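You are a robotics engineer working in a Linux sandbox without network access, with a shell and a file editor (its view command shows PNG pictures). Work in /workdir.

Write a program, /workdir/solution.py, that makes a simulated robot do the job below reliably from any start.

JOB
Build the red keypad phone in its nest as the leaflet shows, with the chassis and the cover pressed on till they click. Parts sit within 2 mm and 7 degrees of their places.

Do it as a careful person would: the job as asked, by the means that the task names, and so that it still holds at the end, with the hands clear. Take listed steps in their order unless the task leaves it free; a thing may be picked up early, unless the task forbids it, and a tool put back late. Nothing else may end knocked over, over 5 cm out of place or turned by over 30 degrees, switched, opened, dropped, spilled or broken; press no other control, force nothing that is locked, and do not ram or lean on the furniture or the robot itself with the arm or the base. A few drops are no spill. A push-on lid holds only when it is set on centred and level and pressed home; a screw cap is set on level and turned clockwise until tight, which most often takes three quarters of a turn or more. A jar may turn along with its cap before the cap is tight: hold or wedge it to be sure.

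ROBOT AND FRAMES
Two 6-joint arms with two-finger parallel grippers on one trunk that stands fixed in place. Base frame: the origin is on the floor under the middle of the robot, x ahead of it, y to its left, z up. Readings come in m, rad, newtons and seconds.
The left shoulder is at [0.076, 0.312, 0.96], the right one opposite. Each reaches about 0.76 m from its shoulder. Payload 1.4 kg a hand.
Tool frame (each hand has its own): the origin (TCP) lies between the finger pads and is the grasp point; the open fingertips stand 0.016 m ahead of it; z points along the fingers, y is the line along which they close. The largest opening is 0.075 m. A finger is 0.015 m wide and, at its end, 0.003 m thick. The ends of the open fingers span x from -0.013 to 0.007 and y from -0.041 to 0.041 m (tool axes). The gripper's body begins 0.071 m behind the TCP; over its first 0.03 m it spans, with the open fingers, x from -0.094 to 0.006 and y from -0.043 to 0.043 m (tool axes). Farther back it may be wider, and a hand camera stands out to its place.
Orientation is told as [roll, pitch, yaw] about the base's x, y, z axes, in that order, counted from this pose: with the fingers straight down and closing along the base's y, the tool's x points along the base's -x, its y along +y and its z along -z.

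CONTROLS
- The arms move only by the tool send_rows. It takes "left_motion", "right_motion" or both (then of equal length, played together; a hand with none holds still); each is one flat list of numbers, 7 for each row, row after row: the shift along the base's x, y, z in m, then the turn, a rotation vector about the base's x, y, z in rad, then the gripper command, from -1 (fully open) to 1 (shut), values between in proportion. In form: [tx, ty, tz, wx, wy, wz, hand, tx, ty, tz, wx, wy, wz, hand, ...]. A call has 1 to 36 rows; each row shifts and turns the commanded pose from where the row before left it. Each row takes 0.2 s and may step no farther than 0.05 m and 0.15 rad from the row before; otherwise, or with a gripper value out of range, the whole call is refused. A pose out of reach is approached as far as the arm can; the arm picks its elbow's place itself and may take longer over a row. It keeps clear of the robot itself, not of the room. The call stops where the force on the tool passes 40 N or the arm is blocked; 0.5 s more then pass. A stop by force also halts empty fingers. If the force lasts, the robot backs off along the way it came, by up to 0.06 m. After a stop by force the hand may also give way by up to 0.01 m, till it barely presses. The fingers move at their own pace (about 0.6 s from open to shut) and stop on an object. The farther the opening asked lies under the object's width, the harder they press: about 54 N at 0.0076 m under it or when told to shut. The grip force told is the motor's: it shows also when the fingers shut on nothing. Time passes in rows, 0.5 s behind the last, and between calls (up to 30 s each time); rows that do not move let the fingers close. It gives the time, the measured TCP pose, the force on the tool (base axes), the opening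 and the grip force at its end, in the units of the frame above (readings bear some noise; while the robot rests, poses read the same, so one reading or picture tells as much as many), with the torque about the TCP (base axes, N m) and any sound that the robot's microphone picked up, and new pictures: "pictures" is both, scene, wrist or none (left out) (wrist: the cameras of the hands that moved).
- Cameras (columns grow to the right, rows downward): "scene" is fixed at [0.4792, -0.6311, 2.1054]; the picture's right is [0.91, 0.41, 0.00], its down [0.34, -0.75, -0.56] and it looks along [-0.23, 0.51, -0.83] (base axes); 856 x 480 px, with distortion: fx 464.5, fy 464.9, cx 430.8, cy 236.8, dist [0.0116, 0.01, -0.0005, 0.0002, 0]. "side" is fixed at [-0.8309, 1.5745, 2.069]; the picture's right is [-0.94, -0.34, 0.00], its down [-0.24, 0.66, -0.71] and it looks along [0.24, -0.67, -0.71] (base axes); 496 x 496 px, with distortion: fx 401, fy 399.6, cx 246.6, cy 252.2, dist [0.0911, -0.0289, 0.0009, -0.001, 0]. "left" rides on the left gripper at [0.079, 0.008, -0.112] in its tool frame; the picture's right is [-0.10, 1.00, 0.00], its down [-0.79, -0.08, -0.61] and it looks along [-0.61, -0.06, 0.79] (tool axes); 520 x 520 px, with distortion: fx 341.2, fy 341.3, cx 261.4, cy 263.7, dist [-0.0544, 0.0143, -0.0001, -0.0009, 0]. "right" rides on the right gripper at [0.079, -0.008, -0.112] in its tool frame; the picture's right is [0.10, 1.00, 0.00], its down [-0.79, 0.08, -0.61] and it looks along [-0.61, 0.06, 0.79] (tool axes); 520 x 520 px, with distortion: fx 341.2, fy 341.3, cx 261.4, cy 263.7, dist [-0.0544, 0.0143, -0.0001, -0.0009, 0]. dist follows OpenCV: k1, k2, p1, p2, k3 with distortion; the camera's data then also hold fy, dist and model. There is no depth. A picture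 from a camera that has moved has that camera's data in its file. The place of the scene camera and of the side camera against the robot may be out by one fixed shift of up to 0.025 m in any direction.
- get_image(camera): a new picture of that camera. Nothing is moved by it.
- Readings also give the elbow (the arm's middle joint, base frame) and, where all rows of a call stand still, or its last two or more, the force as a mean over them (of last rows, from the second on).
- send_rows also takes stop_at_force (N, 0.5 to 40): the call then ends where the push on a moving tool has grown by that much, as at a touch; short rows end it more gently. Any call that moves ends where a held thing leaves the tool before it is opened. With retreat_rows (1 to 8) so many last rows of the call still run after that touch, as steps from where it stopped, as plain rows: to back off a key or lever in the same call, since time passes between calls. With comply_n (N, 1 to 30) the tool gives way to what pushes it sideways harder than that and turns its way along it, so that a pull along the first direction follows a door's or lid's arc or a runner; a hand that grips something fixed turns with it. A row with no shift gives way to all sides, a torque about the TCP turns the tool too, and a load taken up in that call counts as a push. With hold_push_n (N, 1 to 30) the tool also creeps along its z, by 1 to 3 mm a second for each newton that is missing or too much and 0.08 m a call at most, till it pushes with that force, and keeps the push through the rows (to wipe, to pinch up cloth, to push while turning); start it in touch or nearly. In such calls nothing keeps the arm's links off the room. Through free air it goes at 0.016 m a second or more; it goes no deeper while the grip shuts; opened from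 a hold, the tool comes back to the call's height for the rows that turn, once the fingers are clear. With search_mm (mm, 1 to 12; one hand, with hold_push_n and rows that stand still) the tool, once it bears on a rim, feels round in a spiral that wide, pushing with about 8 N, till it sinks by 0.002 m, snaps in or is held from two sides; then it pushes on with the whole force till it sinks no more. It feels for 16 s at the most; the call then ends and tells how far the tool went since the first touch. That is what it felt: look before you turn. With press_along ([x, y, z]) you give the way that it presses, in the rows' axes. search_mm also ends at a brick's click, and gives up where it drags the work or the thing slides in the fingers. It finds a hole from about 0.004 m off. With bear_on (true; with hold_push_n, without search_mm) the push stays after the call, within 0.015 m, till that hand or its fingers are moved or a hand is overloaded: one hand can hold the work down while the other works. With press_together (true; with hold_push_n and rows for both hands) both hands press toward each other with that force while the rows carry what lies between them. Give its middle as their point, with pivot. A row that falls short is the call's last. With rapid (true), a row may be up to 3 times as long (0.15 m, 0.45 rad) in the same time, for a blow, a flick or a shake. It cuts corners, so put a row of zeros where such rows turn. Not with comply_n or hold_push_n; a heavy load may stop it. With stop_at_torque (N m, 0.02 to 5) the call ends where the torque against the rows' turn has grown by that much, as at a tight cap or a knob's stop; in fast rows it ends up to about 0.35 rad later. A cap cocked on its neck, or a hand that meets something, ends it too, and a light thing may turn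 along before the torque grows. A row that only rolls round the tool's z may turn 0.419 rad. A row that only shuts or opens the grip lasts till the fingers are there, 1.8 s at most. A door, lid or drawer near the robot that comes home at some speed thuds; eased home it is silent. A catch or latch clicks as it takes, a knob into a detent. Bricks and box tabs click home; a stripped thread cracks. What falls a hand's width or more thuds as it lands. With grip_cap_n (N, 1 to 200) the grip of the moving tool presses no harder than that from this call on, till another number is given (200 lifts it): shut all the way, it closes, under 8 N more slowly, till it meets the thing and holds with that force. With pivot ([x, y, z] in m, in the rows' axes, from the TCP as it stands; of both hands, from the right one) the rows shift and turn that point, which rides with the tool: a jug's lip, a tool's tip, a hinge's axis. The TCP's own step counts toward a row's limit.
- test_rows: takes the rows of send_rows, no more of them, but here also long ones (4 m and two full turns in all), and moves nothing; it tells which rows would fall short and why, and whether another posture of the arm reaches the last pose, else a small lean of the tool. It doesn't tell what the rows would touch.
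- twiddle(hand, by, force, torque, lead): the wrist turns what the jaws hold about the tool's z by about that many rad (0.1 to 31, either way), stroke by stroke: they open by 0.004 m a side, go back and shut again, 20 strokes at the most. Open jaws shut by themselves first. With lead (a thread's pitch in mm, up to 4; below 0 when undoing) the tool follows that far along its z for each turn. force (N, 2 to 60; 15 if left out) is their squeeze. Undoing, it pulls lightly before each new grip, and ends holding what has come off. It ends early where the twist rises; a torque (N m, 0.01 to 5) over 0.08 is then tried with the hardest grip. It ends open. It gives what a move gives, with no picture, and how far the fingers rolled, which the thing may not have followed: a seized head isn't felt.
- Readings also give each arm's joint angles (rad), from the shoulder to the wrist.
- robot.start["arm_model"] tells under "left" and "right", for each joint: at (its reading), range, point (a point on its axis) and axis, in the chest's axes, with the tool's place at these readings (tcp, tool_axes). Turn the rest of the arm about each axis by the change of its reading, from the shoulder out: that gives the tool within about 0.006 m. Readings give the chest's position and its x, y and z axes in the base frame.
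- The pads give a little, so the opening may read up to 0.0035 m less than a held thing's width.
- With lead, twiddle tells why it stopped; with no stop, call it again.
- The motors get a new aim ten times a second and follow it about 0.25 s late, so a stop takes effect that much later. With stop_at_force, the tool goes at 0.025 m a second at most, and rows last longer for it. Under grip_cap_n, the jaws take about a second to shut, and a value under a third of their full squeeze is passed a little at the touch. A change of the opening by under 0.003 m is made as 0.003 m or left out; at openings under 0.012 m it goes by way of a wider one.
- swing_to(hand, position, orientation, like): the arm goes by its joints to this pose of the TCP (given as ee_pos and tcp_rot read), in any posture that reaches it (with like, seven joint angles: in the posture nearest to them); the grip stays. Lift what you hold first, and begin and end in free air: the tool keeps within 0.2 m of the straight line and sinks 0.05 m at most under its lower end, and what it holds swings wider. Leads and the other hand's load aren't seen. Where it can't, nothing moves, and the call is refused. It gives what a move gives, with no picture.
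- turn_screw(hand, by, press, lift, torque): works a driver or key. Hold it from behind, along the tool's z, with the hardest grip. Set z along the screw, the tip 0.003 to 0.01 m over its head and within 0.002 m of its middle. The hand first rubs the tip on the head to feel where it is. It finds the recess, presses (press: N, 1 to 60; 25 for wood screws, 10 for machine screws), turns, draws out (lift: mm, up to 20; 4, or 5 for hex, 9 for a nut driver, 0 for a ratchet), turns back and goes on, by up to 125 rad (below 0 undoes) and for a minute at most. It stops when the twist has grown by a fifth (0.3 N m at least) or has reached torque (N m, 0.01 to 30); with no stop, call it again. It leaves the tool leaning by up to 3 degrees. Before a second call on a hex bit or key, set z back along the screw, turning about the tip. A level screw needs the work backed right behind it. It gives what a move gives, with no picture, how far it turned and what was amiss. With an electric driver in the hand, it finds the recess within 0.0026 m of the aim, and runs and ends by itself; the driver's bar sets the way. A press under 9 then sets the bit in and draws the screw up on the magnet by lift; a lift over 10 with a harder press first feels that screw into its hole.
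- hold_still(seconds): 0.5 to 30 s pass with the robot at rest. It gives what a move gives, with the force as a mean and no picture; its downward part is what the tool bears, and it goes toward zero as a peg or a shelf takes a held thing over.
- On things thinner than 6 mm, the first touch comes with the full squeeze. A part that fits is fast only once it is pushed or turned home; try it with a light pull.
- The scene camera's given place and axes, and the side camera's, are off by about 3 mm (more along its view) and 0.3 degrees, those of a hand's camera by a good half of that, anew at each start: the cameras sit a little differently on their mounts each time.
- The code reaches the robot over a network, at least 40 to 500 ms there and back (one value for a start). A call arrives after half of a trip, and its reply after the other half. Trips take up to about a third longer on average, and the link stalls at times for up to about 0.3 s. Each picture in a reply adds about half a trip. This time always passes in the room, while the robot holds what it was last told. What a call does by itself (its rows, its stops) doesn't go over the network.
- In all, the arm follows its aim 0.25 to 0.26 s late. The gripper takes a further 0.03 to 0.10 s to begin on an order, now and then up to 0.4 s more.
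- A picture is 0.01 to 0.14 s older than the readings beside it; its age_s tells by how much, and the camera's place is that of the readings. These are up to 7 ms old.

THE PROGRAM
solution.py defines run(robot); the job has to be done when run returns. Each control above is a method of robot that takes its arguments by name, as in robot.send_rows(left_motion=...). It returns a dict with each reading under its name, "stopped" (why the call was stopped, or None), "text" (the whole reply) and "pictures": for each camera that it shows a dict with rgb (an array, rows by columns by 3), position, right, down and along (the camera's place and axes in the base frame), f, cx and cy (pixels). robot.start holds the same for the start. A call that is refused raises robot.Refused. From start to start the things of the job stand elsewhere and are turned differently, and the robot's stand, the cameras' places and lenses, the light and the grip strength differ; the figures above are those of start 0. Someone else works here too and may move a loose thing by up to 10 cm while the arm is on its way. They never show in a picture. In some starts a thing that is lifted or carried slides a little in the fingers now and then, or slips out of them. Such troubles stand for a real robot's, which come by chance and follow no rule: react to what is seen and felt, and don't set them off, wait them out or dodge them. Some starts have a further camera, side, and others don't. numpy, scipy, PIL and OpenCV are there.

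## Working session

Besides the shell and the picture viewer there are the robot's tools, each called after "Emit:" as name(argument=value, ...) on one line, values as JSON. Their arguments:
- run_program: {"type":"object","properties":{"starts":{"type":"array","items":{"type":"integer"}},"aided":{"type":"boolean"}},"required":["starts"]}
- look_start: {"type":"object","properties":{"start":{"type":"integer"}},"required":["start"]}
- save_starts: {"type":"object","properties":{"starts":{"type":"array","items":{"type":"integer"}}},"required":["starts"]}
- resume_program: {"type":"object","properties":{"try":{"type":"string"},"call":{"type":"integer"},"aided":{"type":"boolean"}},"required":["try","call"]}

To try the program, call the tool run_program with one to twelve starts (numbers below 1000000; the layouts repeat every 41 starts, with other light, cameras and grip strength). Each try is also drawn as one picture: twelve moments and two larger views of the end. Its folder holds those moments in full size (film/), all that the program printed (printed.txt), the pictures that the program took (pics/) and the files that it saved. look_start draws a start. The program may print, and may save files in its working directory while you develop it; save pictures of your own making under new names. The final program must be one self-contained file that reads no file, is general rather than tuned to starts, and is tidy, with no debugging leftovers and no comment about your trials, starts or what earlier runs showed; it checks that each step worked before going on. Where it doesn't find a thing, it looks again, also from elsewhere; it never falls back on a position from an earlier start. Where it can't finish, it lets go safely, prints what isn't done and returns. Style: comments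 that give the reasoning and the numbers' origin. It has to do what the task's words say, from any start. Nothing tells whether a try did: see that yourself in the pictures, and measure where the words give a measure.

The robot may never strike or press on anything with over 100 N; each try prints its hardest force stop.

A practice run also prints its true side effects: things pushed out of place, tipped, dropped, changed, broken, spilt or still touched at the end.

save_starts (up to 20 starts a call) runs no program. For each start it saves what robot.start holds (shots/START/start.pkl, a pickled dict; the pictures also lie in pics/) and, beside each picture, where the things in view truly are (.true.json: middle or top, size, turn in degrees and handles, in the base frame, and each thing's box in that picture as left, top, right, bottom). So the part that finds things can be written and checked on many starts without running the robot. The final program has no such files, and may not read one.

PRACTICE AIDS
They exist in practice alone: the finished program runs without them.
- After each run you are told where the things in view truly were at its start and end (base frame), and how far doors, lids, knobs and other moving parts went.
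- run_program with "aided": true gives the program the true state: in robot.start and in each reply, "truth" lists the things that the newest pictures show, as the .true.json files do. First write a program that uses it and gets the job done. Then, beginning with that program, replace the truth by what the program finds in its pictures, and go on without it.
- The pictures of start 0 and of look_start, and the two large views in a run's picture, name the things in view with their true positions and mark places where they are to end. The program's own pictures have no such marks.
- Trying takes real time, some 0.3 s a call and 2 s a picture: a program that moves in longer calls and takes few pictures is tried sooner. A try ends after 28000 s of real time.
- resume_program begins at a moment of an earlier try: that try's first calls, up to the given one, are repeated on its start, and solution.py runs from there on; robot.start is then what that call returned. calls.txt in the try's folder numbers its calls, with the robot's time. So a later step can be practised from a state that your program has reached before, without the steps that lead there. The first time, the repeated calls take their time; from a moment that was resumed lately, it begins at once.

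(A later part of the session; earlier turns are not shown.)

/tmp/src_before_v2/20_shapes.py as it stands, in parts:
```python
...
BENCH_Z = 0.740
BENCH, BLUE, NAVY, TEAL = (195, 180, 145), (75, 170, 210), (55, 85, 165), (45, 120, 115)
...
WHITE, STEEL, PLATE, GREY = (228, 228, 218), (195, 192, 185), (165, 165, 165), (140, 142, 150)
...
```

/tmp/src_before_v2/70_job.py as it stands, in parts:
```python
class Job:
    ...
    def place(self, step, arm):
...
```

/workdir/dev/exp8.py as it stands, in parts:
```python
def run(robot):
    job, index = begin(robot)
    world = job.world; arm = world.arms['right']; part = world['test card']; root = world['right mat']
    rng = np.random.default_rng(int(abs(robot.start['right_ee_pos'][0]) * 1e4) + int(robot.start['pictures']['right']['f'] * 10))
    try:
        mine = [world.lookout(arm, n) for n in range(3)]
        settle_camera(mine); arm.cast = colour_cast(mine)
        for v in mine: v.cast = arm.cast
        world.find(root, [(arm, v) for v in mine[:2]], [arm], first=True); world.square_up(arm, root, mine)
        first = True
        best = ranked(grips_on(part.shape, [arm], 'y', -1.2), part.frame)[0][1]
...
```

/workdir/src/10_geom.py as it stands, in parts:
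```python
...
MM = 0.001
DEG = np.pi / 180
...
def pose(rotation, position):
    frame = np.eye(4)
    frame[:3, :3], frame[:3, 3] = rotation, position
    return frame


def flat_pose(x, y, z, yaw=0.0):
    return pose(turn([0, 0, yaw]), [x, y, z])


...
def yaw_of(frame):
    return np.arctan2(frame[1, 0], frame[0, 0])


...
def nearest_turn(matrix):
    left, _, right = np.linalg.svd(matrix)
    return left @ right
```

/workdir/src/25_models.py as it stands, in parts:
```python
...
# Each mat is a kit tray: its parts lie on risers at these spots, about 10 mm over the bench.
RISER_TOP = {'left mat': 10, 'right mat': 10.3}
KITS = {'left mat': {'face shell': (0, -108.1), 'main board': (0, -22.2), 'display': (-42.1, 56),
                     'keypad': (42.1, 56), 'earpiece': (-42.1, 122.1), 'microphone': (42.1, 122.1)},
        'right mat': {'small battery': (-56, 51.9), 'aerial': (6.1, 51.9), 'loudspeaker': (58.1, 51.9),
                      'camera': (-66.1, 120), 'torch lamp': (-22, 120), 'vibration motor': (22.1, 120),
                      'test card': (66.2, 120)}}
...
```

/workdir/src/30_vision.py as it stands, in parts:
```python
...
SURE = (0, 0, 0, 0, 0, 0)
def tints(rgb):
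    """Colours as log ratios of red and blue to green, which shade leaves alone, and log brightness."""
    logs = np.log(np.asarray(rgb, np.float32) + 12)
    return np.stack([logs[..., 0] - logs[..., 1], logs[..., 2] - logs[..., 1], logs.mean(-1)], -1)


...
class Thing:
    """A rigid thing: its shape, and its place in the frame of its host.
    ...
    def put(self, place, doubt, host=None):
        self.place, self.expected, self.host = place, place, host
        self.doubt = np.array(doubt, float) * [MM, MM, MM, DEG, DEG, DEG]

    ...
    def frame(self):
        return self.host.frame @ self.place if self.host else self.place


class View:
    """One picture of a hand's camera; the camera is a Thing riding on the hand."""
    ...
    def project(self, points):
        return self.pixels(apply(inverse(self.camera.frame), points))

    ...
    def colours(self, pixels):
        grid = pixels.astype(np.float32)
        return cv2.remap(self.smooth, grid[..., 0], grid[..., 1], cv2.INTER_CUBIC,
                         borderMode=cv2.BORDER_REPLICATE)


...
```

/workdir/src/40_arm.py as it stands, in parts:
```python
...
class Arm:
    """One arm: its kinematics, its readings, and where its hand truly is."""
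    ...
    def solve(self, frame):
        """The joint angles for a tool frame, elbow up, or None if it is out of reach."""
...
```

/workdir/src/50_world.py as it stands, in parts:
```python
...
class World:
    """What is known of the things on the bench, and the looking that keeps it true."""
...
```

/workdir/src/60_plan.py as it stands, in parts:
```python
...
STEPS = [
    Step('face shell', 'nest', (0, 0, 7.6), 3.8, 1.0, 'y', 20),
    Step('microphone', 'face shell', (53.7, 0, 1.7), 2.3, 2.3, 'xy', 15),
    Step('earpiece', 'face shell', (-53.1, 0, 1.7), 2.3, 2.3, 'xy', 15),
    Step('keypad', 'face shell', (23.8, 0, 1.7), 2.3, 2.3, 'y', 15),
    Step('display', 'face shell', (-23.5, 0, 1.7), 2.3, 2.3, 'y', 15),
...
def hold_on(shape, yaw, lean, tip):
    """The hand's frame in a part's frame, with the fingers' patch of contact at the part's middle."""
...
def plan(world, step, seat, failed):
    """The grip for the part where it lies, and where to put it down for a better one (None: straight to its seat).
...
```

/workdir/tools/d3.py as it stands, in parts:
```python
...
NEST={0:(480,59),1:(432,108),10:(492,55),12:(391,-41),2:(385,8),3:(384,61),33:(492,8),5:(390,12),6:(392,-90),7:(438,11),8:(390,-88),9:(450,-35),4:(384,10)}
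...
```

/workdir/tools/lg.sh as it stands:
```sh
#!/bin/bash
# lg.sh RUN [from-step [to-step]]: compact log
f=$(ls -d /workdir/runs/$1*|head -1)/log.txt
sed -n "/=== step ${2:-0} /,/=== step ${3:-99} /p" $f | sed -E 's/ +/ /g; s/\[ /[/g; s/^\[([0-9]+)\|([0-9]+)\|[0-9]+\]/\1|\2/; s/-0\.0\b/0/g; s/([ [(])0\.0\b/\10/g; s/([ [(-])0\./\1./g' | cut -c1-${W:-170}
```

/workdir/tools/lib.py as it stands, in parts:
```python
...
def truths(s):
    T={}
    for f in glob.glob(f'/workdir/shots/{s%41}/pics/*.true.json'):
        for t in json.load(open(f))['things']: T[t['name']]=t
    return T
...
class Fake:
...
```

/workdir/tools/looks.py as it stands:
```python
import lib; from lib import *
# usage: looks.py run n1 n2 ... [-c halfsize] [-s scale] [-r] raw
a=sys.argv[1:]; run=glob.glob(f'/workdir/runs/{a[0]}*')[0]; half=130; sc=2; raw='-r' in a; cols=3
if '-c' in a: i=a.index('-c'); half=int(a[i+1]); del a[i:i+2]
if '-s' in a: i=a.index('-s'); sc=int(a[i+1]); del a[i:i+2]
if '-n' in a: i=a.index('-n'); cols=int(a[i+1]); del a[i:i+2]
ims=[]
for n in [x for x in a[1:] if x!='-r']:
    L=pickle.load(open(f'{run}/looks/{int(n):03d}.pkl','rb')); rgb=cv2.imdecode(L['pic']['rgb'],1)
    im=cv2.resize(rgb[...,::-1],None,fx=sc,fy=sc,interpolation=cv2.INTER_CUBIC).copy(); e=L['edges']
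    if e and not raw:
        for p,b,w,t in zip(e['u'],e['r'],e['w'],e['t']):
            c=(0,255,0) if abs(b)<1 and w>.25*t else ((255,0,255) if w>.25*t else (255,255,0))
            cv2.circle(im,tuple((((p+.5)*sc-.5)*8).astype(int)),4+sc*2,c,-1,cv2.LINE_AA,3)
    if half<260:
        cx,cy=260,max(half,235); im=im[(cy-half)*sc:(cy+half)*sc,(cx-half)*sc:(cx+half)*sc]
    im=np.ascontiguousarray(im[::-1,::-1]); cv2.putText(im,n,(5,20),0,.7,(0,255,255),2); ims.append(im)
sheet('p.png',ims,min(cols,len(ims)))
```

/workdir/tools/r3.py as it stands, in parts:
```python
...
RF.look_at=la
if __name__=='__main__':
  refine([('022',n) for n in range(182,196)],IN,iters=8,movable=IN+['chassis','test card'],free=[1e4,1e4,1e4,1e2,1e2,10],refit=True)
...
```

```bash
cd /workdir && tools/lg.sh 036 12
```

```text
337|148 === step 12 test card
338|148 grip right 180 5 direct
339|149 pick [-4.5 -.9 26.9] (.96 141) .99
340|150 pick [1.6 .3 3.4] (.9 132) .99
348|151 pick [.8 -.1 -.6] (.92 135) .99
349|152 held [-.3 -.3 1.5 2.9 .9 0] slant 1.19 (.96 91) opening -.45 12.20 T[447 -281 10 y-88 t2]
352|154 hover [.5 -1.9 6.9 -.5 3.0 .2] [1.1 1.8 .4] slid [.1 -.2 0 .3 1.7 -.1] T[382 13 28 y-91 t2]
383|155 hover [.3 1.0 5.0 .3 1.4 .4] [.6 -1.0 -1.5] slid [-.1 -.2 0 .8 3.2 .3] T[385 13 26 y-91 t4]
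386|156 hover [.7 1.4 7.7 -.1 .1 -.1] [.7 -1.4 1.3] slid [0 -.2 0 .6 2.4 .2] T[386 13 28 y-91 t4]
417|157 hover [-.1 -.7 4.9 .2 .1 .2] [-.1 .6 -1.5] slid [-.1 -.2 0 .8 2.9 .3] T[383 13 26 y-91 t4]
445|158 hover [-.2 -.4 6.1 -.6 -.8 -.1] [-.4 .3 -.3] slid [.1 -.2 0 .5 2.2 .2] T[384 13 27 y-91 t5]
476|159 hover [-1.4 1.0 9.1 .1 -1.2 0] [-1.8 -.9 2.6] slid [.2 -.2 0 .4 .6 .1] T[385 15 30 y-91 t3]
485|160 hover [1.3 .8 5.5 .2 2.9 .2] [1.9 -.8 -1.0] slid [-.1 -.2 0 .9 3.4 .4] T[385 11 26 y-91 t3]
516|161 hover [-2.0 .6 8.4 -.1 -2.0 -.2] [-2.5 -.6 2.0] slid [.1 -.2 0 .5 1.3 .1] T[385 15 29 y-91 t5]
533|163 rest [1.1 -.3 .7 1.0 -1.1 -.3] lift .93 [8.3 8.4 8.1 7.7 6.5] .80 T[385 12 22 y-91 t0]
533|163 === step 13 small battery
534|163 grip right 180 0 direct
535|164 pick [2.0 .4 26.5] (.94 114) .98
536|165 pick [1.9 .4 8.2] (.94 118) .98
541|166 pick [-.1 -.2 -.4] (.94 119) .98
542|167 held [-.1 -.1 .3 .1 .2 -.3] slant 0 (.93 91) opening -.70 16.90 T[374 -162 10 y-88 t0]
543|168 over [-2.9 .9 23.5 .2 .2 .1] slid [.1 -.1 0 -.1 .6 .1] (.95 102) T[386 -16 42 y-91 t1]
548|169 hover [-1.0 -.6 3.3 .2 -.5 .1] slid [0 -.1 0 .1 .2 0] (.85 80) T[384 -18 22 y-91 t2]
549|170 down [-1.1 -1.3 1.3 0 -.6 .1] slid [0 -.1 0 .2 -.1 0] (.8 65) T[383 -18 20 y-91 t2]
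554|172 rest [-.3 -.1 .1 .6 .4 -.1] lift .28 [10.4 8.8 9.2 8.6 9.2] .84 T[384 -18 19 y-91 t0]
554|172 === step 14 battery cover
555|172 reply: left hand would fall short: row 4, 5, 6 (row 4: the arm would meet the other arm; short by .01 m and .035 rad; no clear posture reaches the last pose from 
556|172 reply: left hand would fall short: row 2, 3, 4, 5, 6 (row 2: the arm would meet the other arm; short by .086 m and .471 rad; no clear posture reaches the last pos
556|172 grip left 180 -5 staged
558|173 pick [-3.1 -4.3 27.5] (.95 91) .78
559|174 pick [1.1 .1 11.5] (.94 92) .79
565|175 pick [2.3 .7 1.1] (.91 99) .77
571|176 pick [1.7 .5 .7] (.87 96) .77
572|177 held [-3.2 0 -.5 -.4 -.1 0] slant 0 (.91 83) opening -.50 23.30 T[519 47 0 y-92 t0]
574|179 weak look nest None
574|179 TROUBLE the nest is not where it was T[257 4 0 y-150 t0]
576|181 weak look nest None
576|181 TROUBLE the nest is not where it was T[257 5 0 y-150 t0]
577|182 weak look nest None
577|182 TROUBLE the nest is not where it was T[259 6 5 y-150 t2]
578|183 weak look nest None
578|183 TROUBLE the nest is not where it was T[259 6 5 y-150 t2]
579|184 weak look nest None
579|184 TROUBLE the nest is not where it was T[259 6 5 y-150 t2]
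580|185 weak look nest None
580|185 TROUBLE the nest is not where it was T[260 6 5 y-150 t2]
581|186 weak look nest None
581|186 TROUBLE the nest is not where it was T[260 5 5 y-150 t2]
583|188 weak look nest None
583|188 TROUBLE the nest is not where it was T[262 3 0 y-150 t1]
585|190 weak look nest None
585|190 TROUBLE the nest is not where it was T[261 4 0 y-150 t0]
587|192 weak look nest None
```

```bash
cd /workdir && cat tools/u1.py && python tools/u1.py 036 157 159 | head -70; python tools/looks.py 036 178 179 182 -c 260 -s 1
```

```text
import lib; from lib import *
run,a,b=sys.argv[1],int(sys.argv[2]),int(sys.argv[3]); side=sys.argv[4] if len(sys.argv)>4 else 'right'
calls=[pickle.load(open(glob.glob(f'/workdir/runs/{run}*')[0]+f'/looks/{n:03d}.pkl','rb'))['calls'] for n in (a,b)]
np.set_printoptions(precision=1)
for n,name,kw,o in replies(run):
    if calls[0]<=n<=calls[1] and name=='send_rows':
        r=np.array(kw[side+'_motion']).reshape(-1,7)
        print(n,len(r),r[:,:3].sum(0)*1e3,'pos',np.array(o[side+'_ee_pos'])*1e3,'F',np.array(o[side+'_force']),'op %.1f'%(o[side+'_opening']*1e3))
417 2 [0. 0. 0.] pos [381.2  24.  784.2] F [0.2 0.2 0.4] op 24.4
418 1 [0.3 0.  0.6] pos [381.5  23.6 784.3] F [0.2 1.1 0.7] op 24.4
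419 1 [0.2 0.1 0.6] pos [381.4  23.5 787.2] F [-2.  -2.8  0.1] op 24.4
420 1 [ 0.2  0.2 -0.6] pos [381.7  23.7 787.3] F [-0.7 -0.5 -0.8] op 24.4
421 1 [ 0.1  0.1 -0.6] pos [382.3  24.3 786.9] F [-1.9 -1.2  0.7] op 24.4
422 1 [-0.1 -0.2 -0.5] pos [382.3  24.3 786.9] F [-0.6 -1.9 -0.1] op 24.4
423 1 [-0.1 -0.2 -0.5] pos [381.1  24.2 786.1] F [-5.4 -5.3  1.1] op 24.4
424 1 [ 0.3 -0.1 -0.1] pos [381.7  24.3 786.5] F [-2.1 -0.5  0.2] op 24.4
425 1 [ 0.1 -0.2 -0.3] pos [381.9  24.7 786.6] F [-1.5 -1.3  0.4] op 24.4
426 1 [ 0.  -0.3 -0.3] pos [382.7  25.6 786.5] F [1.2 0.8 1. ] op 24.4
427 1 [-0.3 -0.7 -0.3] pos [383.1  23.4 785.6] F [3.8 4.8 0.3] op 24.4
428 1 [-0.4  0.2  0.1] pos [381.9  22.8 784.2] F [0.9 1.1 1.8] op 24.4
429 1 [0.  0.4 0.6] pos [381.9  22.8 784.2] F [ 0.   0.9 -0.5] op 24.4
430 1 [0.  0.4 0.6] pos [381.1  23.3 784.4] F [1.  2.3 0.9] op 24.4
431 1 [0.3 0.2 0.5] pos [380.8  23.3 784.2] F [-0.4 -0.8  0.2] op 24.4
432 1 [0.5 0.2 0.6] pos [381.7  22.5 784.8] F [1.6 1.7 0.3] op 24.4
433 1 [0.1 0.6 0.4] pos [382.2  22.7 785.1] F [-3.8 -5.5  1.5] op 24.4
434 1 [-0.1  0.5  0.3] pos [382.2  23.6 785.5] F [-0.7 -0.8 -0.4] op 24.4
435 1 [-0.1  0.1  0.1] pos [381.6  24.1 785.5] F [ 0.2  0.1 -0.4] op 24.4
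436 1 [ 0.1 -0.1  0.1] pos [381.7  23.6 785.6] F [-0.8  0.4  0. ] op 24.4
437 1 [0.1 0.1 0.1] pos [383.   24.3 787.5] F [-2.1 -2.1  0. ] op 24.4
438 1 [-0.4 -0.2 -0.7] pos [382.8  24.2 786.4] F [ 0.1  0.6 -0.2] op 24.4
439 1 [-0.3 -0.1 -0.3] pos [382.5  24.4 786.3] F [ 0.1 -0.5 -0.1] op 24.4
440 1 [-0.2 -0.2 -0.2] pos [382.5  24.4 786.3] F [0.2 0.7 0.3] op 24.4
441 1 [-0.2 -0.2 -0.2] pos [381.1  24.5 786.1] F [-4.5 -4.4  0.9] op 24.4
442 1 [ 0.3 -0.2 -0.1] pos [382.   24.3 786.4] F [ 0.7  1.  -0.3] op 24.4
443 1 [ 0.  -0.2 -0.3] pos [381.9  24.3 786.4] F [0.3 0.3 0.7] op 24.4
444 1 [ 0.  -0.2 -0.3] pos [381.8  23.8 785.3] F [1.  0.3 0.6] op 24.4
445 2 [0. 0. 0.] pos [381.8  23.7 785.3] F [-0.3  1.  -0.2] op 24.4
446 1 [ 0.1 -0.2  0.1] pos [382.   24.  784.3] F [1.9 2.6 1.2] op 24.4
447 1 [ 0.  -0.3  0.5] pos [381.2  24.7 784.4] F [5.1 5.3 0.4] op 24.4
448 1 [ 0.3 -0.6  0.5] pos [382.6  23.1 784.8] F [ 5.2  5.2 -0.4] op 24.4
449 1 [-0.2  0.1  0.3] pos [381.5  23.  785. ] F [ 2.   2.8 -1. ] op 24.4
450 1 [0.2 0.1 0.2] pos [381.6  22.5 784.7] F [1.  0.4 0.1] op 24.4
451 1 [0.2 0.3 0.4] pos [381.8  22.7 784.9] F [ 2.   3.4 -0.1] op 24.4
452 1 [0.1 0.2 0.3] pos [381.2  21.6 784.5] F [-5.5 -4.   0.4] op 24.4
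453 1 [0.4 0.7 0.4] pos [381.9  22.5 786.4] F [-2.8 -2.6  0.3] op 24.4
454 1 [ 0.1  0.3 -0.3] pos [382.3  23.8 787.5] F [-1.4 -1.9 -0.4] op 24.4
455 1 [-0.1 -0.2 -0.8] pos [382.5  23.8 787.2] F [0.3 0.9 0.7] op 24.4
456 1 [-0.2 -0.2 -0.6] pos [380.9  24.5 786.4] F [ 5.8  5.5 -2.2] op 24.4
457 1 [ 0.5 -0.5 -0.3] pos [381.3  22.6 785.7] F [-0.1 -0.1 -0.2] op 24.4
458 1 [0.3 0.3 0. ] pos [381.3  22.6 785.7] F [-0.3  0.  -0.4] op 24.4
459 1 [0.3 0.3 0. ] pos [382.8  24.  786.6] F [-1.7 -0.8  0.7] op 24.4
460 1 [-0.3 -0.3 -0.4] pos [383.1  23.8 786.7] F [-0.7 -0.8  0.9] op 24.4
461 1 [-0.4 -0.2 -0.4] pos [382.8  23.4 785.4] F [-1.2 -2.  -0.2] op 24.4
462 1 [-0.3  0.   0.1] pos [382.1  22.9 785.3] F [-2.6 -1.8 -0.3] op 24.4
463 1 [0.  0.2 0.1] pos [382.2  23.  785.4] F [-1.4 -2.1 -0.5] op 24.4
464 1 [0.  0.1 0.1] pos [383.1  22.9 786.1] F [2.3 3.6 0.4] op 24.4
465 1 [-0.4  0.2 -0.2] pos [382.5  23.4 785.5] F [-1.3 -0.9  0.4] op 24.4
466 1 [-0.2  0.   0. ] pos [382.5  23.5 785.5] F [-1.1 -0.4  0.5] op 24.4
467 1 [-0.2 -0.1  0. ] pos [380.8  24.2 784.7] F [4.  3.7 0.6] op 24.4
468 1 [ 0.5 -0.4  0.4] pos [382.1  21.8 784.6] F [ 2.3  1.6 -0.1] op 24.4
469 1 [0.  0.6 0.4] pos [381.8  22.1 784.5] F [ 2.3  1.6 -0.3] op 24.4
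470 1 [0.1 0.5 0.4] pos [381.2  23.  784.9] F [ 5.4  6.5 -1.3] op 24.4
471 1 [0.4 0.1 0.3] pos [381.6  22.  784.4] F [-0.5  0.2  1.1] op 24.4
472 1 [0.2 0.5 0.5] pos [382.9  23.5 786.1] F [-1.5 -1.  -1.3] op 24.4
473 1 [-0.3 -0.1 -0.2] pos [383.   23.6 786.1] F [-1.2 -1.7  0.4] op 24.4
474 1 [-0.4 -0.1 -0.2] pos [381.7  25.1 786.5] F [-3.8 -5.6  1.6] op 24.4
475 1 [ 0.1 -0.7 -0.4] pos [383.7  24.4 788.2] F [-0.9 -0.1  0.1] op 24.4
476 2 [0. 0. 0.] pos [383.6  24.3 788.2] F [-1.4 -1.   0.6] op 24.4
```

View /workdir/view/p.png

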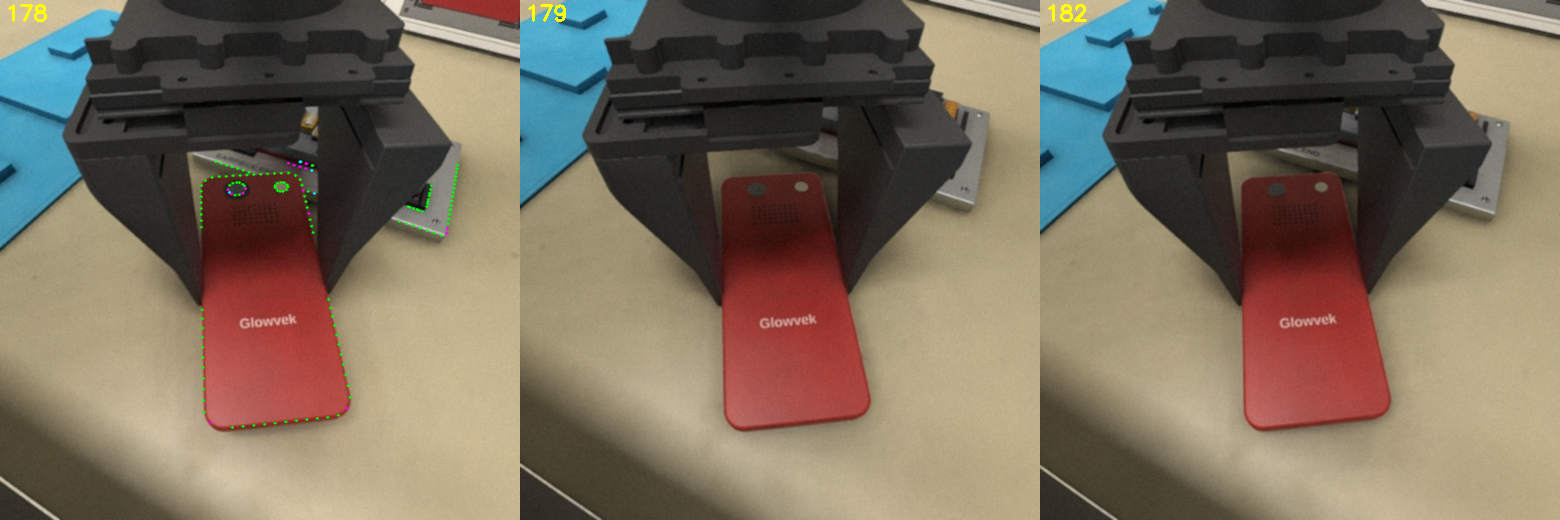

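```bash
cd /workdir && ls shots | tr '\n' ' '; ls shots/13 shots/13/pics; ls tools; python - <<'E'
import json
d=json.load(open('/workdir/shots/13/pics/000_scene.true.json'))
print(d.keys()); print([t['name'] for t in d['things']]); print(d['things'][0])
E
```

```text
0 1 10 11 12 13 14 15 16 17 18 19 2 20 21 22 23 24 25 26 27 28 29 3 30 31 32 33 34 35 36 37 38 39 4 40 41 42 5 6 7 8 9 shots/13:
pics
start.pkl

shots/13/pics:
000_left.json
000_left.png
000_left.true.json
000_right.json
000_right.png
000_right.true.json
000_scene.json
000_scene.png
000_scene.true.json
000_side.json
000_side.png
000_side.true.json
a1.py
a2.py
a3.py
a4.py
a5.py
a6.py
a7.py
agree.py
b1.py
b2.py
b3.py
ba.pkl
ba.py
boot.py
c1.pkl
c1.py
c2.py
c3.py
c4.py
c5.py
c6.py
c7.py
c8.py
crops.py
d1.py
d2.py
d3.py
dev.py
e1.py
e2.py
ed.py
explib.py
fing.pkl
fing.py
k1.py
k2.pkl
k2.py
k3.py
k4.py
k5.py
k6.py
k7.py
kin.py
lg.sh
lib.py
looks.py
m1.py
m2.py
m3.py
plot.py
r2.py
r3.py
r4.py
r5.py
refine.py
t1.py
t2.py
t3.py
u1.py
u2.py
u3.pkl
u3.py
v1.py
dict_keys(['time_s', 'things'])
['face shell', 'earpiece', 'display', 'keypad', 'microphone', 'main board', 'camera', 'torch lamp', 'loudspeaker', 'vibration motor', 'small battery', 'aerial', 'test card', 'chassis', 'battery cover', 'thumb nut']
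{'name': 'face shell', 'centre': [0.302, 0.17, 0.755], 'size': [0.124, 0.054, 0.01], 'yaw': -98.0, 'tilt': 0, 'foot_top_z': [0.75, 0.76], 'box': [477, 197, 529, 227]}
```

```bash
cd /workdir && cat > tools/nests.py <<'E'
import lib; from lib import *
from d3 import NEST as OLD
out={}
for s in range(41):
    st=pickle.load(open(f'/workdir/shots/{s}/start.pkl','rb')); p=st['pictures']['scene']
    cam=Thing('c',None,pose(nearest_turn(np.c_[p['right'],p['down'],p['along']]),p['position']))
    View.free_of_hand=lambda self,margin=3: np.ones(self.rgb.shape[:2],bool)
    v=View(p,cam,0.07); T=truths(s)
    # shift of the camera from the true boxes
    tj=json.load(open(f'/workdir/shots/{s}/pics/000_scene.true.json'))['things']
    P=np.array([t['centre'] for t in tj]); U=np.array([[(t['box'][0]+t['box'][2])/2,(t['box'][1]+t['box'][3])/2] for t in tj])
    for _ in range(5):
        r=(v.project(P)-U).ravel(); J=np.stack([((v.project(P-1e-3*e)-U).ravel()-r)/1e-3 for e in np.eye(3)[:2]],1)
        d=-np.linalg.lstsq(J,r,rcond=None)[0]; cam.place=flat_pose(*d,0)@cam.place
    xs=np.arange(.25,.65,.002); ys=np.arange(-.25,.25,.002)
    g=np.stack(np.broadcast_arrays(xs[:,None],ys,.748),-1); im=v.colours(v.project(g))
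    t=tints(im); bench=np.median(t.reshape(-1,3),0)
    grey=np.exp(-(((t-bench-(tints(PLATE)-tints(BENCH)))[...,:2]/.12)**2).sum(-1)/2).astype(np.float32)
    k=np.zeros((57,93),np.float32)-.5; k[6:-6,6:-6]=1
    sc=cv2.matchTemplate(grey,k,cv2.TM_CCORR); i,j=np.unravel_index(sc.argmax(),sc.shape)
    out[s]=(int(xs[i+28]*1000),int(ys[j+46]*1000)); print(s,out[s],OLD.get(s),int(sc.max()),end=' | ')
pickle.dump(out,open('/workdir/tools/nests.pkl','wb'))
E
python tools/nests.py
```

```text
Traceback (most recent call last):
  File "/workdir/tools/nests.py", line 11, in <module>
    P=np.array([t['centre'] for t in tj]); U=np.array([[(t['box'][0]+t['box'][2])/2,(t['box'][1]+t['box'][3])/2] for t in tj])
                                                         ~^^^^^^^
KeyError: 'box'
```

```bash
cd /workdir && sed -i "s/\['things'\]$/['things']; tj=[t for t in tj if 'box' in t]/" tools/nests.py && python tools/nests.py
```

```text
0 (482, 56) (480, 59) 2970 | 1 (432, 102) (432, 108) 2309 | 2 (386, 8) (385, 8) 1031 | 3 (374, 58) (384, 61) 2206 | 4 (384, 8) (384, 10) 2130 | 5 (378, 4) (390, 12) 1010 | 6 (406, -67) (392, -90) 1089 | 7 (432, 8) (438, 11) 2963 | 8 (380, -87) (390, -88) 924 | 9 (574, 26) (450, -35) 757 | 10 (484, 58) (492, 55) 2295 | 11 (384, 10) None 1144 | 12 (376, -29) (391, -41) 839 | 13 (434, -43) None 1443 | 14 (384, 2) None 1630 | 15 (382, 8) None 1355 | 16 (432, 58) None 3050 | 17 (428, -45) None 902 | 18 (382, 10) None 1997 | 19 (418, -109) None 679 | 20 (382, -93) None 1913 | 21 (436, 62) None 2069 | 22 (384, -41) None 1378 | 23 (592, -157) None 919 | 24 (310, -157) None 1260 | 25 (434, -41) None 2929 | 26 (434, 56) None 2911 | 27 (382, 106) None 2563 | 28 (434, 6) None 2291 | 29 (382, -45) None 2755 | 30 (320, -157) None 1078 | 31 (432, 108) None 2355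 | 32 (382, -41) None 2170 | 33 (482, 6) (492, 8) 1970 | 34 (384, 8) None 1118 | 35 (376, 10) None 733 | 36 (482, 56) None 2770 | 37 (484, -91) None 3021 | 38 (432, -91) None 3067 | 39 (484, 58) None 2629 | 40 (434, -39) None 1326 | 
```

```bash
cd /workdir && cat > tools/d3.py <<'E'
import lib; from lib import *
RAW=pickle.load(open('/workdir/tools/nests.pkl','rb')); RAW.update({6:(384,-91),9:(434,-41),19:(384,-91),23:(434,-91),24:(384,-41),30:(384,-91)})
NEST={s:(384+50*round((x-384)/50),9+50*round((y-9)/50)) for s,(x,y) in RAW.items()}
Arm.clears_body=lambda self,*a: True
World.make_way=lambda self,arm: None
def layout(s):
    nx,ny=NEST[s]
    T=truths(s); W=World(Fake(pickle.load(open(f'/workdir/shots/{s}/start.pkl','rb'))))
    for m,ref in(('left mat','main board'),('right mat','small battery')):
        W[m].place=flat_pose(*T[ref]['centre'][:2],BENCH_Z,T[ref]['yaw']*DEG)@flat_pose(*(-np.array(KITS[m][ref])*MM),0)
    for n in('chassis','battery cover'): W[n].place=flat_pose(*T[n]['centre'][:2],BENCH_Z,T[n]['yaw']*DEG)
    W['nest'].place=flat_pose(nx*MM,ny*MM,BENCH_Z,-np.pi/2); W.known=list(W.things.values()); return W
def word(g): return f"{g.arm.side[0]}{'x' if g.yaw%180 else 'y'}{g.lean}"
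if __name__=='__main__':
  for s in map(int,sys.argv[1:]) if sys.argv[1:] else NEST:
    try: W=layout(s)
    except KeyError as e: print(s,'no',e); continue
    out=[]; t0=time.time()
    for st in STEPS:
        p=W[st.part]; goal=W[st.host].frame@flat_pose(*np.array(st.seat)*MM); w=st.part.split()[-1][:3]+':'; odd=False
        try:
            for k in range(3):
                g,stage=plan(W,st,goal,[]); w+=word(g); odd|=abs(g.lean)>10
                if stage is None: break
                p.put(stage,SURE); w+=f'>({stage[0,3]:.2f},{stage[1,3]:.2f})'; odd=True
        except Trouble: w+='NONE'; odd=True
        if odd: out.append(w)
        p.put(flat_pose(*np.array(st.seat)*MM),SURE,W[st.host])
    print(f'{s:2d} {NEST[s]} {time.time()-t0:.0f}s',' '.join(out),flush=True)
E
(python tools/d3.py $(seq 0 20) > /tmp/a.txt &  python tools/d3.py $(seq 21 40) > /tmp/b.txt; wait); cat /tmp/a.txt /tmp/b.txt
```

```text
Still running in the background as job /tmp/bash_jobs.1000/403baa3ada7c (pid 7431).
```

```bash
cat /tmp/a.txt /tmp/b.txt
```

```text
 0 (484, 59) 60s mic:lx15 ear:lx20 mot:rx20>(0.41,0.06)ly5 lam:rx25>(0.41,0.06)ly0 cam:rx25>(0.41,0.06)lx5 aer:rx15 lou:ry0>(0.40,0.06)ly5 car:NONE bat:ry0>(0.39,0.06)ly10 cov:ry0>(0.37,0.06)ly5
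 1 (434, 109) 61s mot:rx15>(0.36,0.11)ly0 lam:rx20>(0.36,0.11)ly0 cam:rx20>(0.36,0.11)lx0 aer:rx15 lou:ry0>(0.35,0.11)ly0 car:NONE bat:ry0>(0.34,0.11)ly0 cov:ry0>(0.31,0.11)ly0
 2 (384, 9) 41s cov:ry20>(0.26,0.01)ly0
 3 (384, 59) 42s lam:ry0>(0.31,0.06)ly0 cam:ry0>(0.31,0.06)lx0 lou:ry15
 4 (384, 9) 47s cov:ly-5>(0.26,0.01)ly0
 5 (384, 9) 55s 
 6 (384, -91) 60s mic:ly0>(0.31,-0.09)ry0 key:lx0>(0.29,-0.08)ry0 boa:ly15
 7 (434, 9) 51s mic:lx15 mot:rx20>(0.36,0.01)ly5 lam:rx20 cam:rx25>(0.36,0.01)lx0 car:NONE
 8 (384, -91) 45s mic:lx10>(0.31,-0.09)ry0 key:ly0>(0.29,-0.09)ry0
 9 (434, -41) 38s mic:ly-5>(0.36,-0.04)ry0 key:ly15
10 (484, 59) 66s mic:lx15 ear:lx15 mot:rx20>(0.41,0.06)ly5 lam:rx25>(0.41,0.06)ly0 cam:rx30>(0.41,0.06)lx5 aer:rx15 lou:ry0>(0.40,0.06)ly5 car:NONE bat:ry0>(0.39,0.06)ly10 cov:ry0>(0.37,0.06)ly5
21 (434, 59) 61s mot:rx15>(0.36,0.06)ly0 lam:rx20>(0.36,0.06)ly0 cam:rx20>(0.36,0.06)lx0 lou:ry0>(0.35,0.06)ly0 car:NONE cov:ry15
22 (384, -41) 45s mic:ly15 cha:ry0>(0.26,-0.04)ry0 cov:ry0>(0.26,-0.04)ry0
23 (434, -91) 45s she:ly0>(0.34,-0.05)ry0 mic:lx15>(0.36,-0.09)ry0 ear:lx15 key:ly0>(0.34,-0.09)ry0 dis:ly0>(0.34,-0.09)ry0 boa:ly20
24 (384, -41) 41s mic:ly15
25 (434, -41) 43s mic:ly0>(0.36,-0.04)ry0 key:ly15
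26 (434, 59) 67s cha:ry15 mot:ry0>(0.36,0.06)ly0 lam:ry5>(0.36,0.06)ly0 cam:rx10>(0.36,0.06)lx0 lou:ry0>(0.35,0.06)ly0 car:ry15
27 (384, 109) 68s mot:ry0>(0.31,0.11)ly0 lam:ry0>(0.31,0.11)ly0 cam:ry0>(0.31,0.11)lx0 lou:ry0>(0.30,0.11)ly0 car:ry15 cov:ry15
28 (434, 9) 53s mic:lx15 mot:rx20>(0.36,0.01)ly5 lam:rx20>(0.36,0.01)ly0 cam:rx25>(0.36,0.01)lx0 lou:ry15 car:ry35
29 (384, -41) 38s mic:ly15
30 (384, -91) 53s mic:ly0>(0.26,-0.09)ry0 key:ly0>(0.25,0.05)ry0 mot:ry-5>(0.26,-0.10)ry0 lam:rx20 cam:rx20>(0.26,-0.11)rx0
31 (434, 109) 60s mot:ry0>(0.36,0.11)ly0 lam:ry0>(0.36,0.11)ly0 cam:ry-5>(0.36,0.11)lx0 aer:rx15 lou:ry0>(0.35,0.11)ly0 car:ry25 bat:ry0>(0.34,0.11)ly0 cov:ry0>(0.31,0.11)ly0
```

```bash
cd /workdir && kill -- -$(cat /tmp/bash_jobs.1000/403baa3ada7c/pid); cat > tools/d4.py <<'E'
import lib; from lib import *
import d3
for s in range(41):
    W=d3.layout(s); st=STEPS[12]; p=W[st.part]
    seat=W['nest'].frame@flat_pose(-.0027,0,.0215)
    o=[]
    for arm in W.arms.values():
      for yaw in (0,180,90,270):
        def bend(place,lean):
            j=arm.solve(place@hold_on(p.shape,yaw*DEG,lean*DEG,-1.6*MM)); 
            if j is None: return -1
            return j[2] if min((j-arm.limits[:,0]).min(),(arm.limits[:,1]-j).min())>.07 else 0
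        best=max(((min(bend(p.frame,l),bend(seat,l),.9)-abs(l)*.002,l) for l in (0,10,-10,20,-20,30,-30)))
        if best[0]>0.1: o.append(f"{arm.side[0]}{yaw}:{best[1]}:{bend(p.frame,best[1]):.2f}/{bend(seat,best[1]):.2f}")
    print(s,d3.NEST[s],(p.frame[:2,3]*1000).astype(int),int(yaw_of(p.frame)/DEG),' '.join(o))
E
python tools/d4.py
```

```text
0 (484, 59) [ 604 -240] -84 r90:30:1.32/1.04
1 (434, 109) [ 570 -168] -76 r180:20:0.55/0.60 r90:30:1.46/0.97
2 (384, 9) [ 472 -257] -97 r180:0:1.55/1.15 r90:0:1.35/1.14
3 (384, 59) [ 441 -296] -104 r180:10:1.81/1.10 r90:10:1.82/1.10
4 (384, 9) [ 445 -281] -88 r180:0:1.78/1.15 r90:0:1.54/1.14
5 (384, 9) [ 484 -274] -89 r180:0:1.53/1.15 r90:0:1.26/1.14
6 (384, -91) [ 457 -344] -83 r0:-10:1.55/1.99 r180:0:1.76/1.63 r90:0:1.45/1.56
7 (434, 9) [ 587 -308] -98 r180:30:0.67/1.50 r90:20:1.12/1.36
8 (384, -91) [ 471 -406] -92 r0:-10:1.40/1.99 r180:0:1.60/1.63 r90:0:1.27/1.56
9 (434, -41) [ 511 -314] -89 r0:-30:1.15/1.82 r180:0:1.38/1.13 r90:0:1.03/1.04
10 (484, 59) [ 597 -235] -92 r180:30:0.34/0.93 r90:30:1.36/1.04
11 (384, 9) [ 480 -284] -89 r180:0:1.57/1.15 r90:0:1.30/1.14
12 (384, -41) [ 478 -321] -97 r180:0:1.57/1.42 r90:0:1.31/1.38
13 (434, -41) [ 544 -289] -87 r0:-30:0.81/1.82 r180:0:1.12/1.13 r90:10:1.13/1.34
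14 (384, 9) [ 525 -257] -83 r180:0:1.26/1.15 r90:10:1.27/1.39
15 (384, 9) [ 500 -264] -91 r180:0:1.40/1.15 r90:0:1.12/1.14
16 (434, 59) [ 549 -252] -86 r180:20:1.05/1.05 r90:20:1.41/1.06
17 (434, -41) [ 486 -312] -95 r0:-30:1.44/1.82 r180:0:1.53/1.13 r90:0:1.25/1.04
18 (384, 9) [ 500 -286] -89 r180:0:1.44/1.15 r90:0:1.13/1.14
19 (384, -91) [ 527 -319] -98 r0:-10:1.28/1.99 r180:0:1.21/1.63 r90:10:1.27/1.78
20 (384, -91) [ 484 -374] -89 r0:-10:1.38/1.99 r180:0:1.56/1.63 r90:0:1.22/1.56
21 (434, 59) [ 578 -197] -81 r180:10:0.53/0.69 r90:20:1.12/1.06
22 (384, -41) [ 501 -291] -88 r180:0:1.45/1.42 r90:0:1.12/1.38
23 (434, -91) [ 550 -405] -85 r0:-10:0.38/1.74 r180:0:1.07/1.37 r90:10:0.95/1.52
24 (384, -41) [ 483 -228] -95 r180:0:1.45/1.42 r90:0:1.24/1.38
25 (434, -41) [ 534 -324] -89 r0:-30:0.90/1.82 r180:0:1.21/1.13 r90:10:1.21/1.34
26 (434, 59) [ 487 -218] -104 r180:20:1.60/1.06 r90:20:1.73/1.07
27 (384, 109) [ 522 -190] -87 r180:20:1.25/1.06 r90:20:1.51/0.98
28 (434, 9) [ 583 -296] -101 r180:30:0.83/1.50 r90:20:1.15/1.36
29 (384, -41) [ 477 -317] -89 r180:0:1.61/1.42 r90:0:1.32/1.38
30 (384, -91) [ 558 -203] -89 r0:-10:0.99/1.99 r180:10:0.89/1.78 r90:10:0.90/1.78
31 (434, 109) [ 523 -199] -92 r180:30:1.33/1.04 r90:30:1.77/0.97
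32 (384, -41) [ 488 -301] -89 r180:0:1.53/1.42 r90:0:1.24/1.38
33 (484, 9) [ 584 -274] -89 r180:20:0.64/0.95 r90:20:1.15/1.05
34 (384, 9) [ 480 -262] -88 r180:0:1.55/1.15 r90:0:1.29/1.14
35 (384, 9) [ 439 -268] -99 r180:0:1.75/1.15 r90:0:1.58/1.14
36 (484, 59) [ 604 -231] -98 r180:30:0.48/0.93 r90:30:1.29/1.04
37 (484, -91) [ 609 -406] -85 r90:30:1.20/1.73
38 (434, -91) [ 547 -386] -85 r0:-10:0.65/1.74 r180:0:1.11/1.37 r90:10:1.03/1.52
39 (484, 59) [ 625 -269] -97 r90:30:1.16/1.04
40 (434, -41) [ 538 -310] -86 r0:-30:0.76/1.82 r180:0:1.19/1.13 r90:10:1.18/1.34
```

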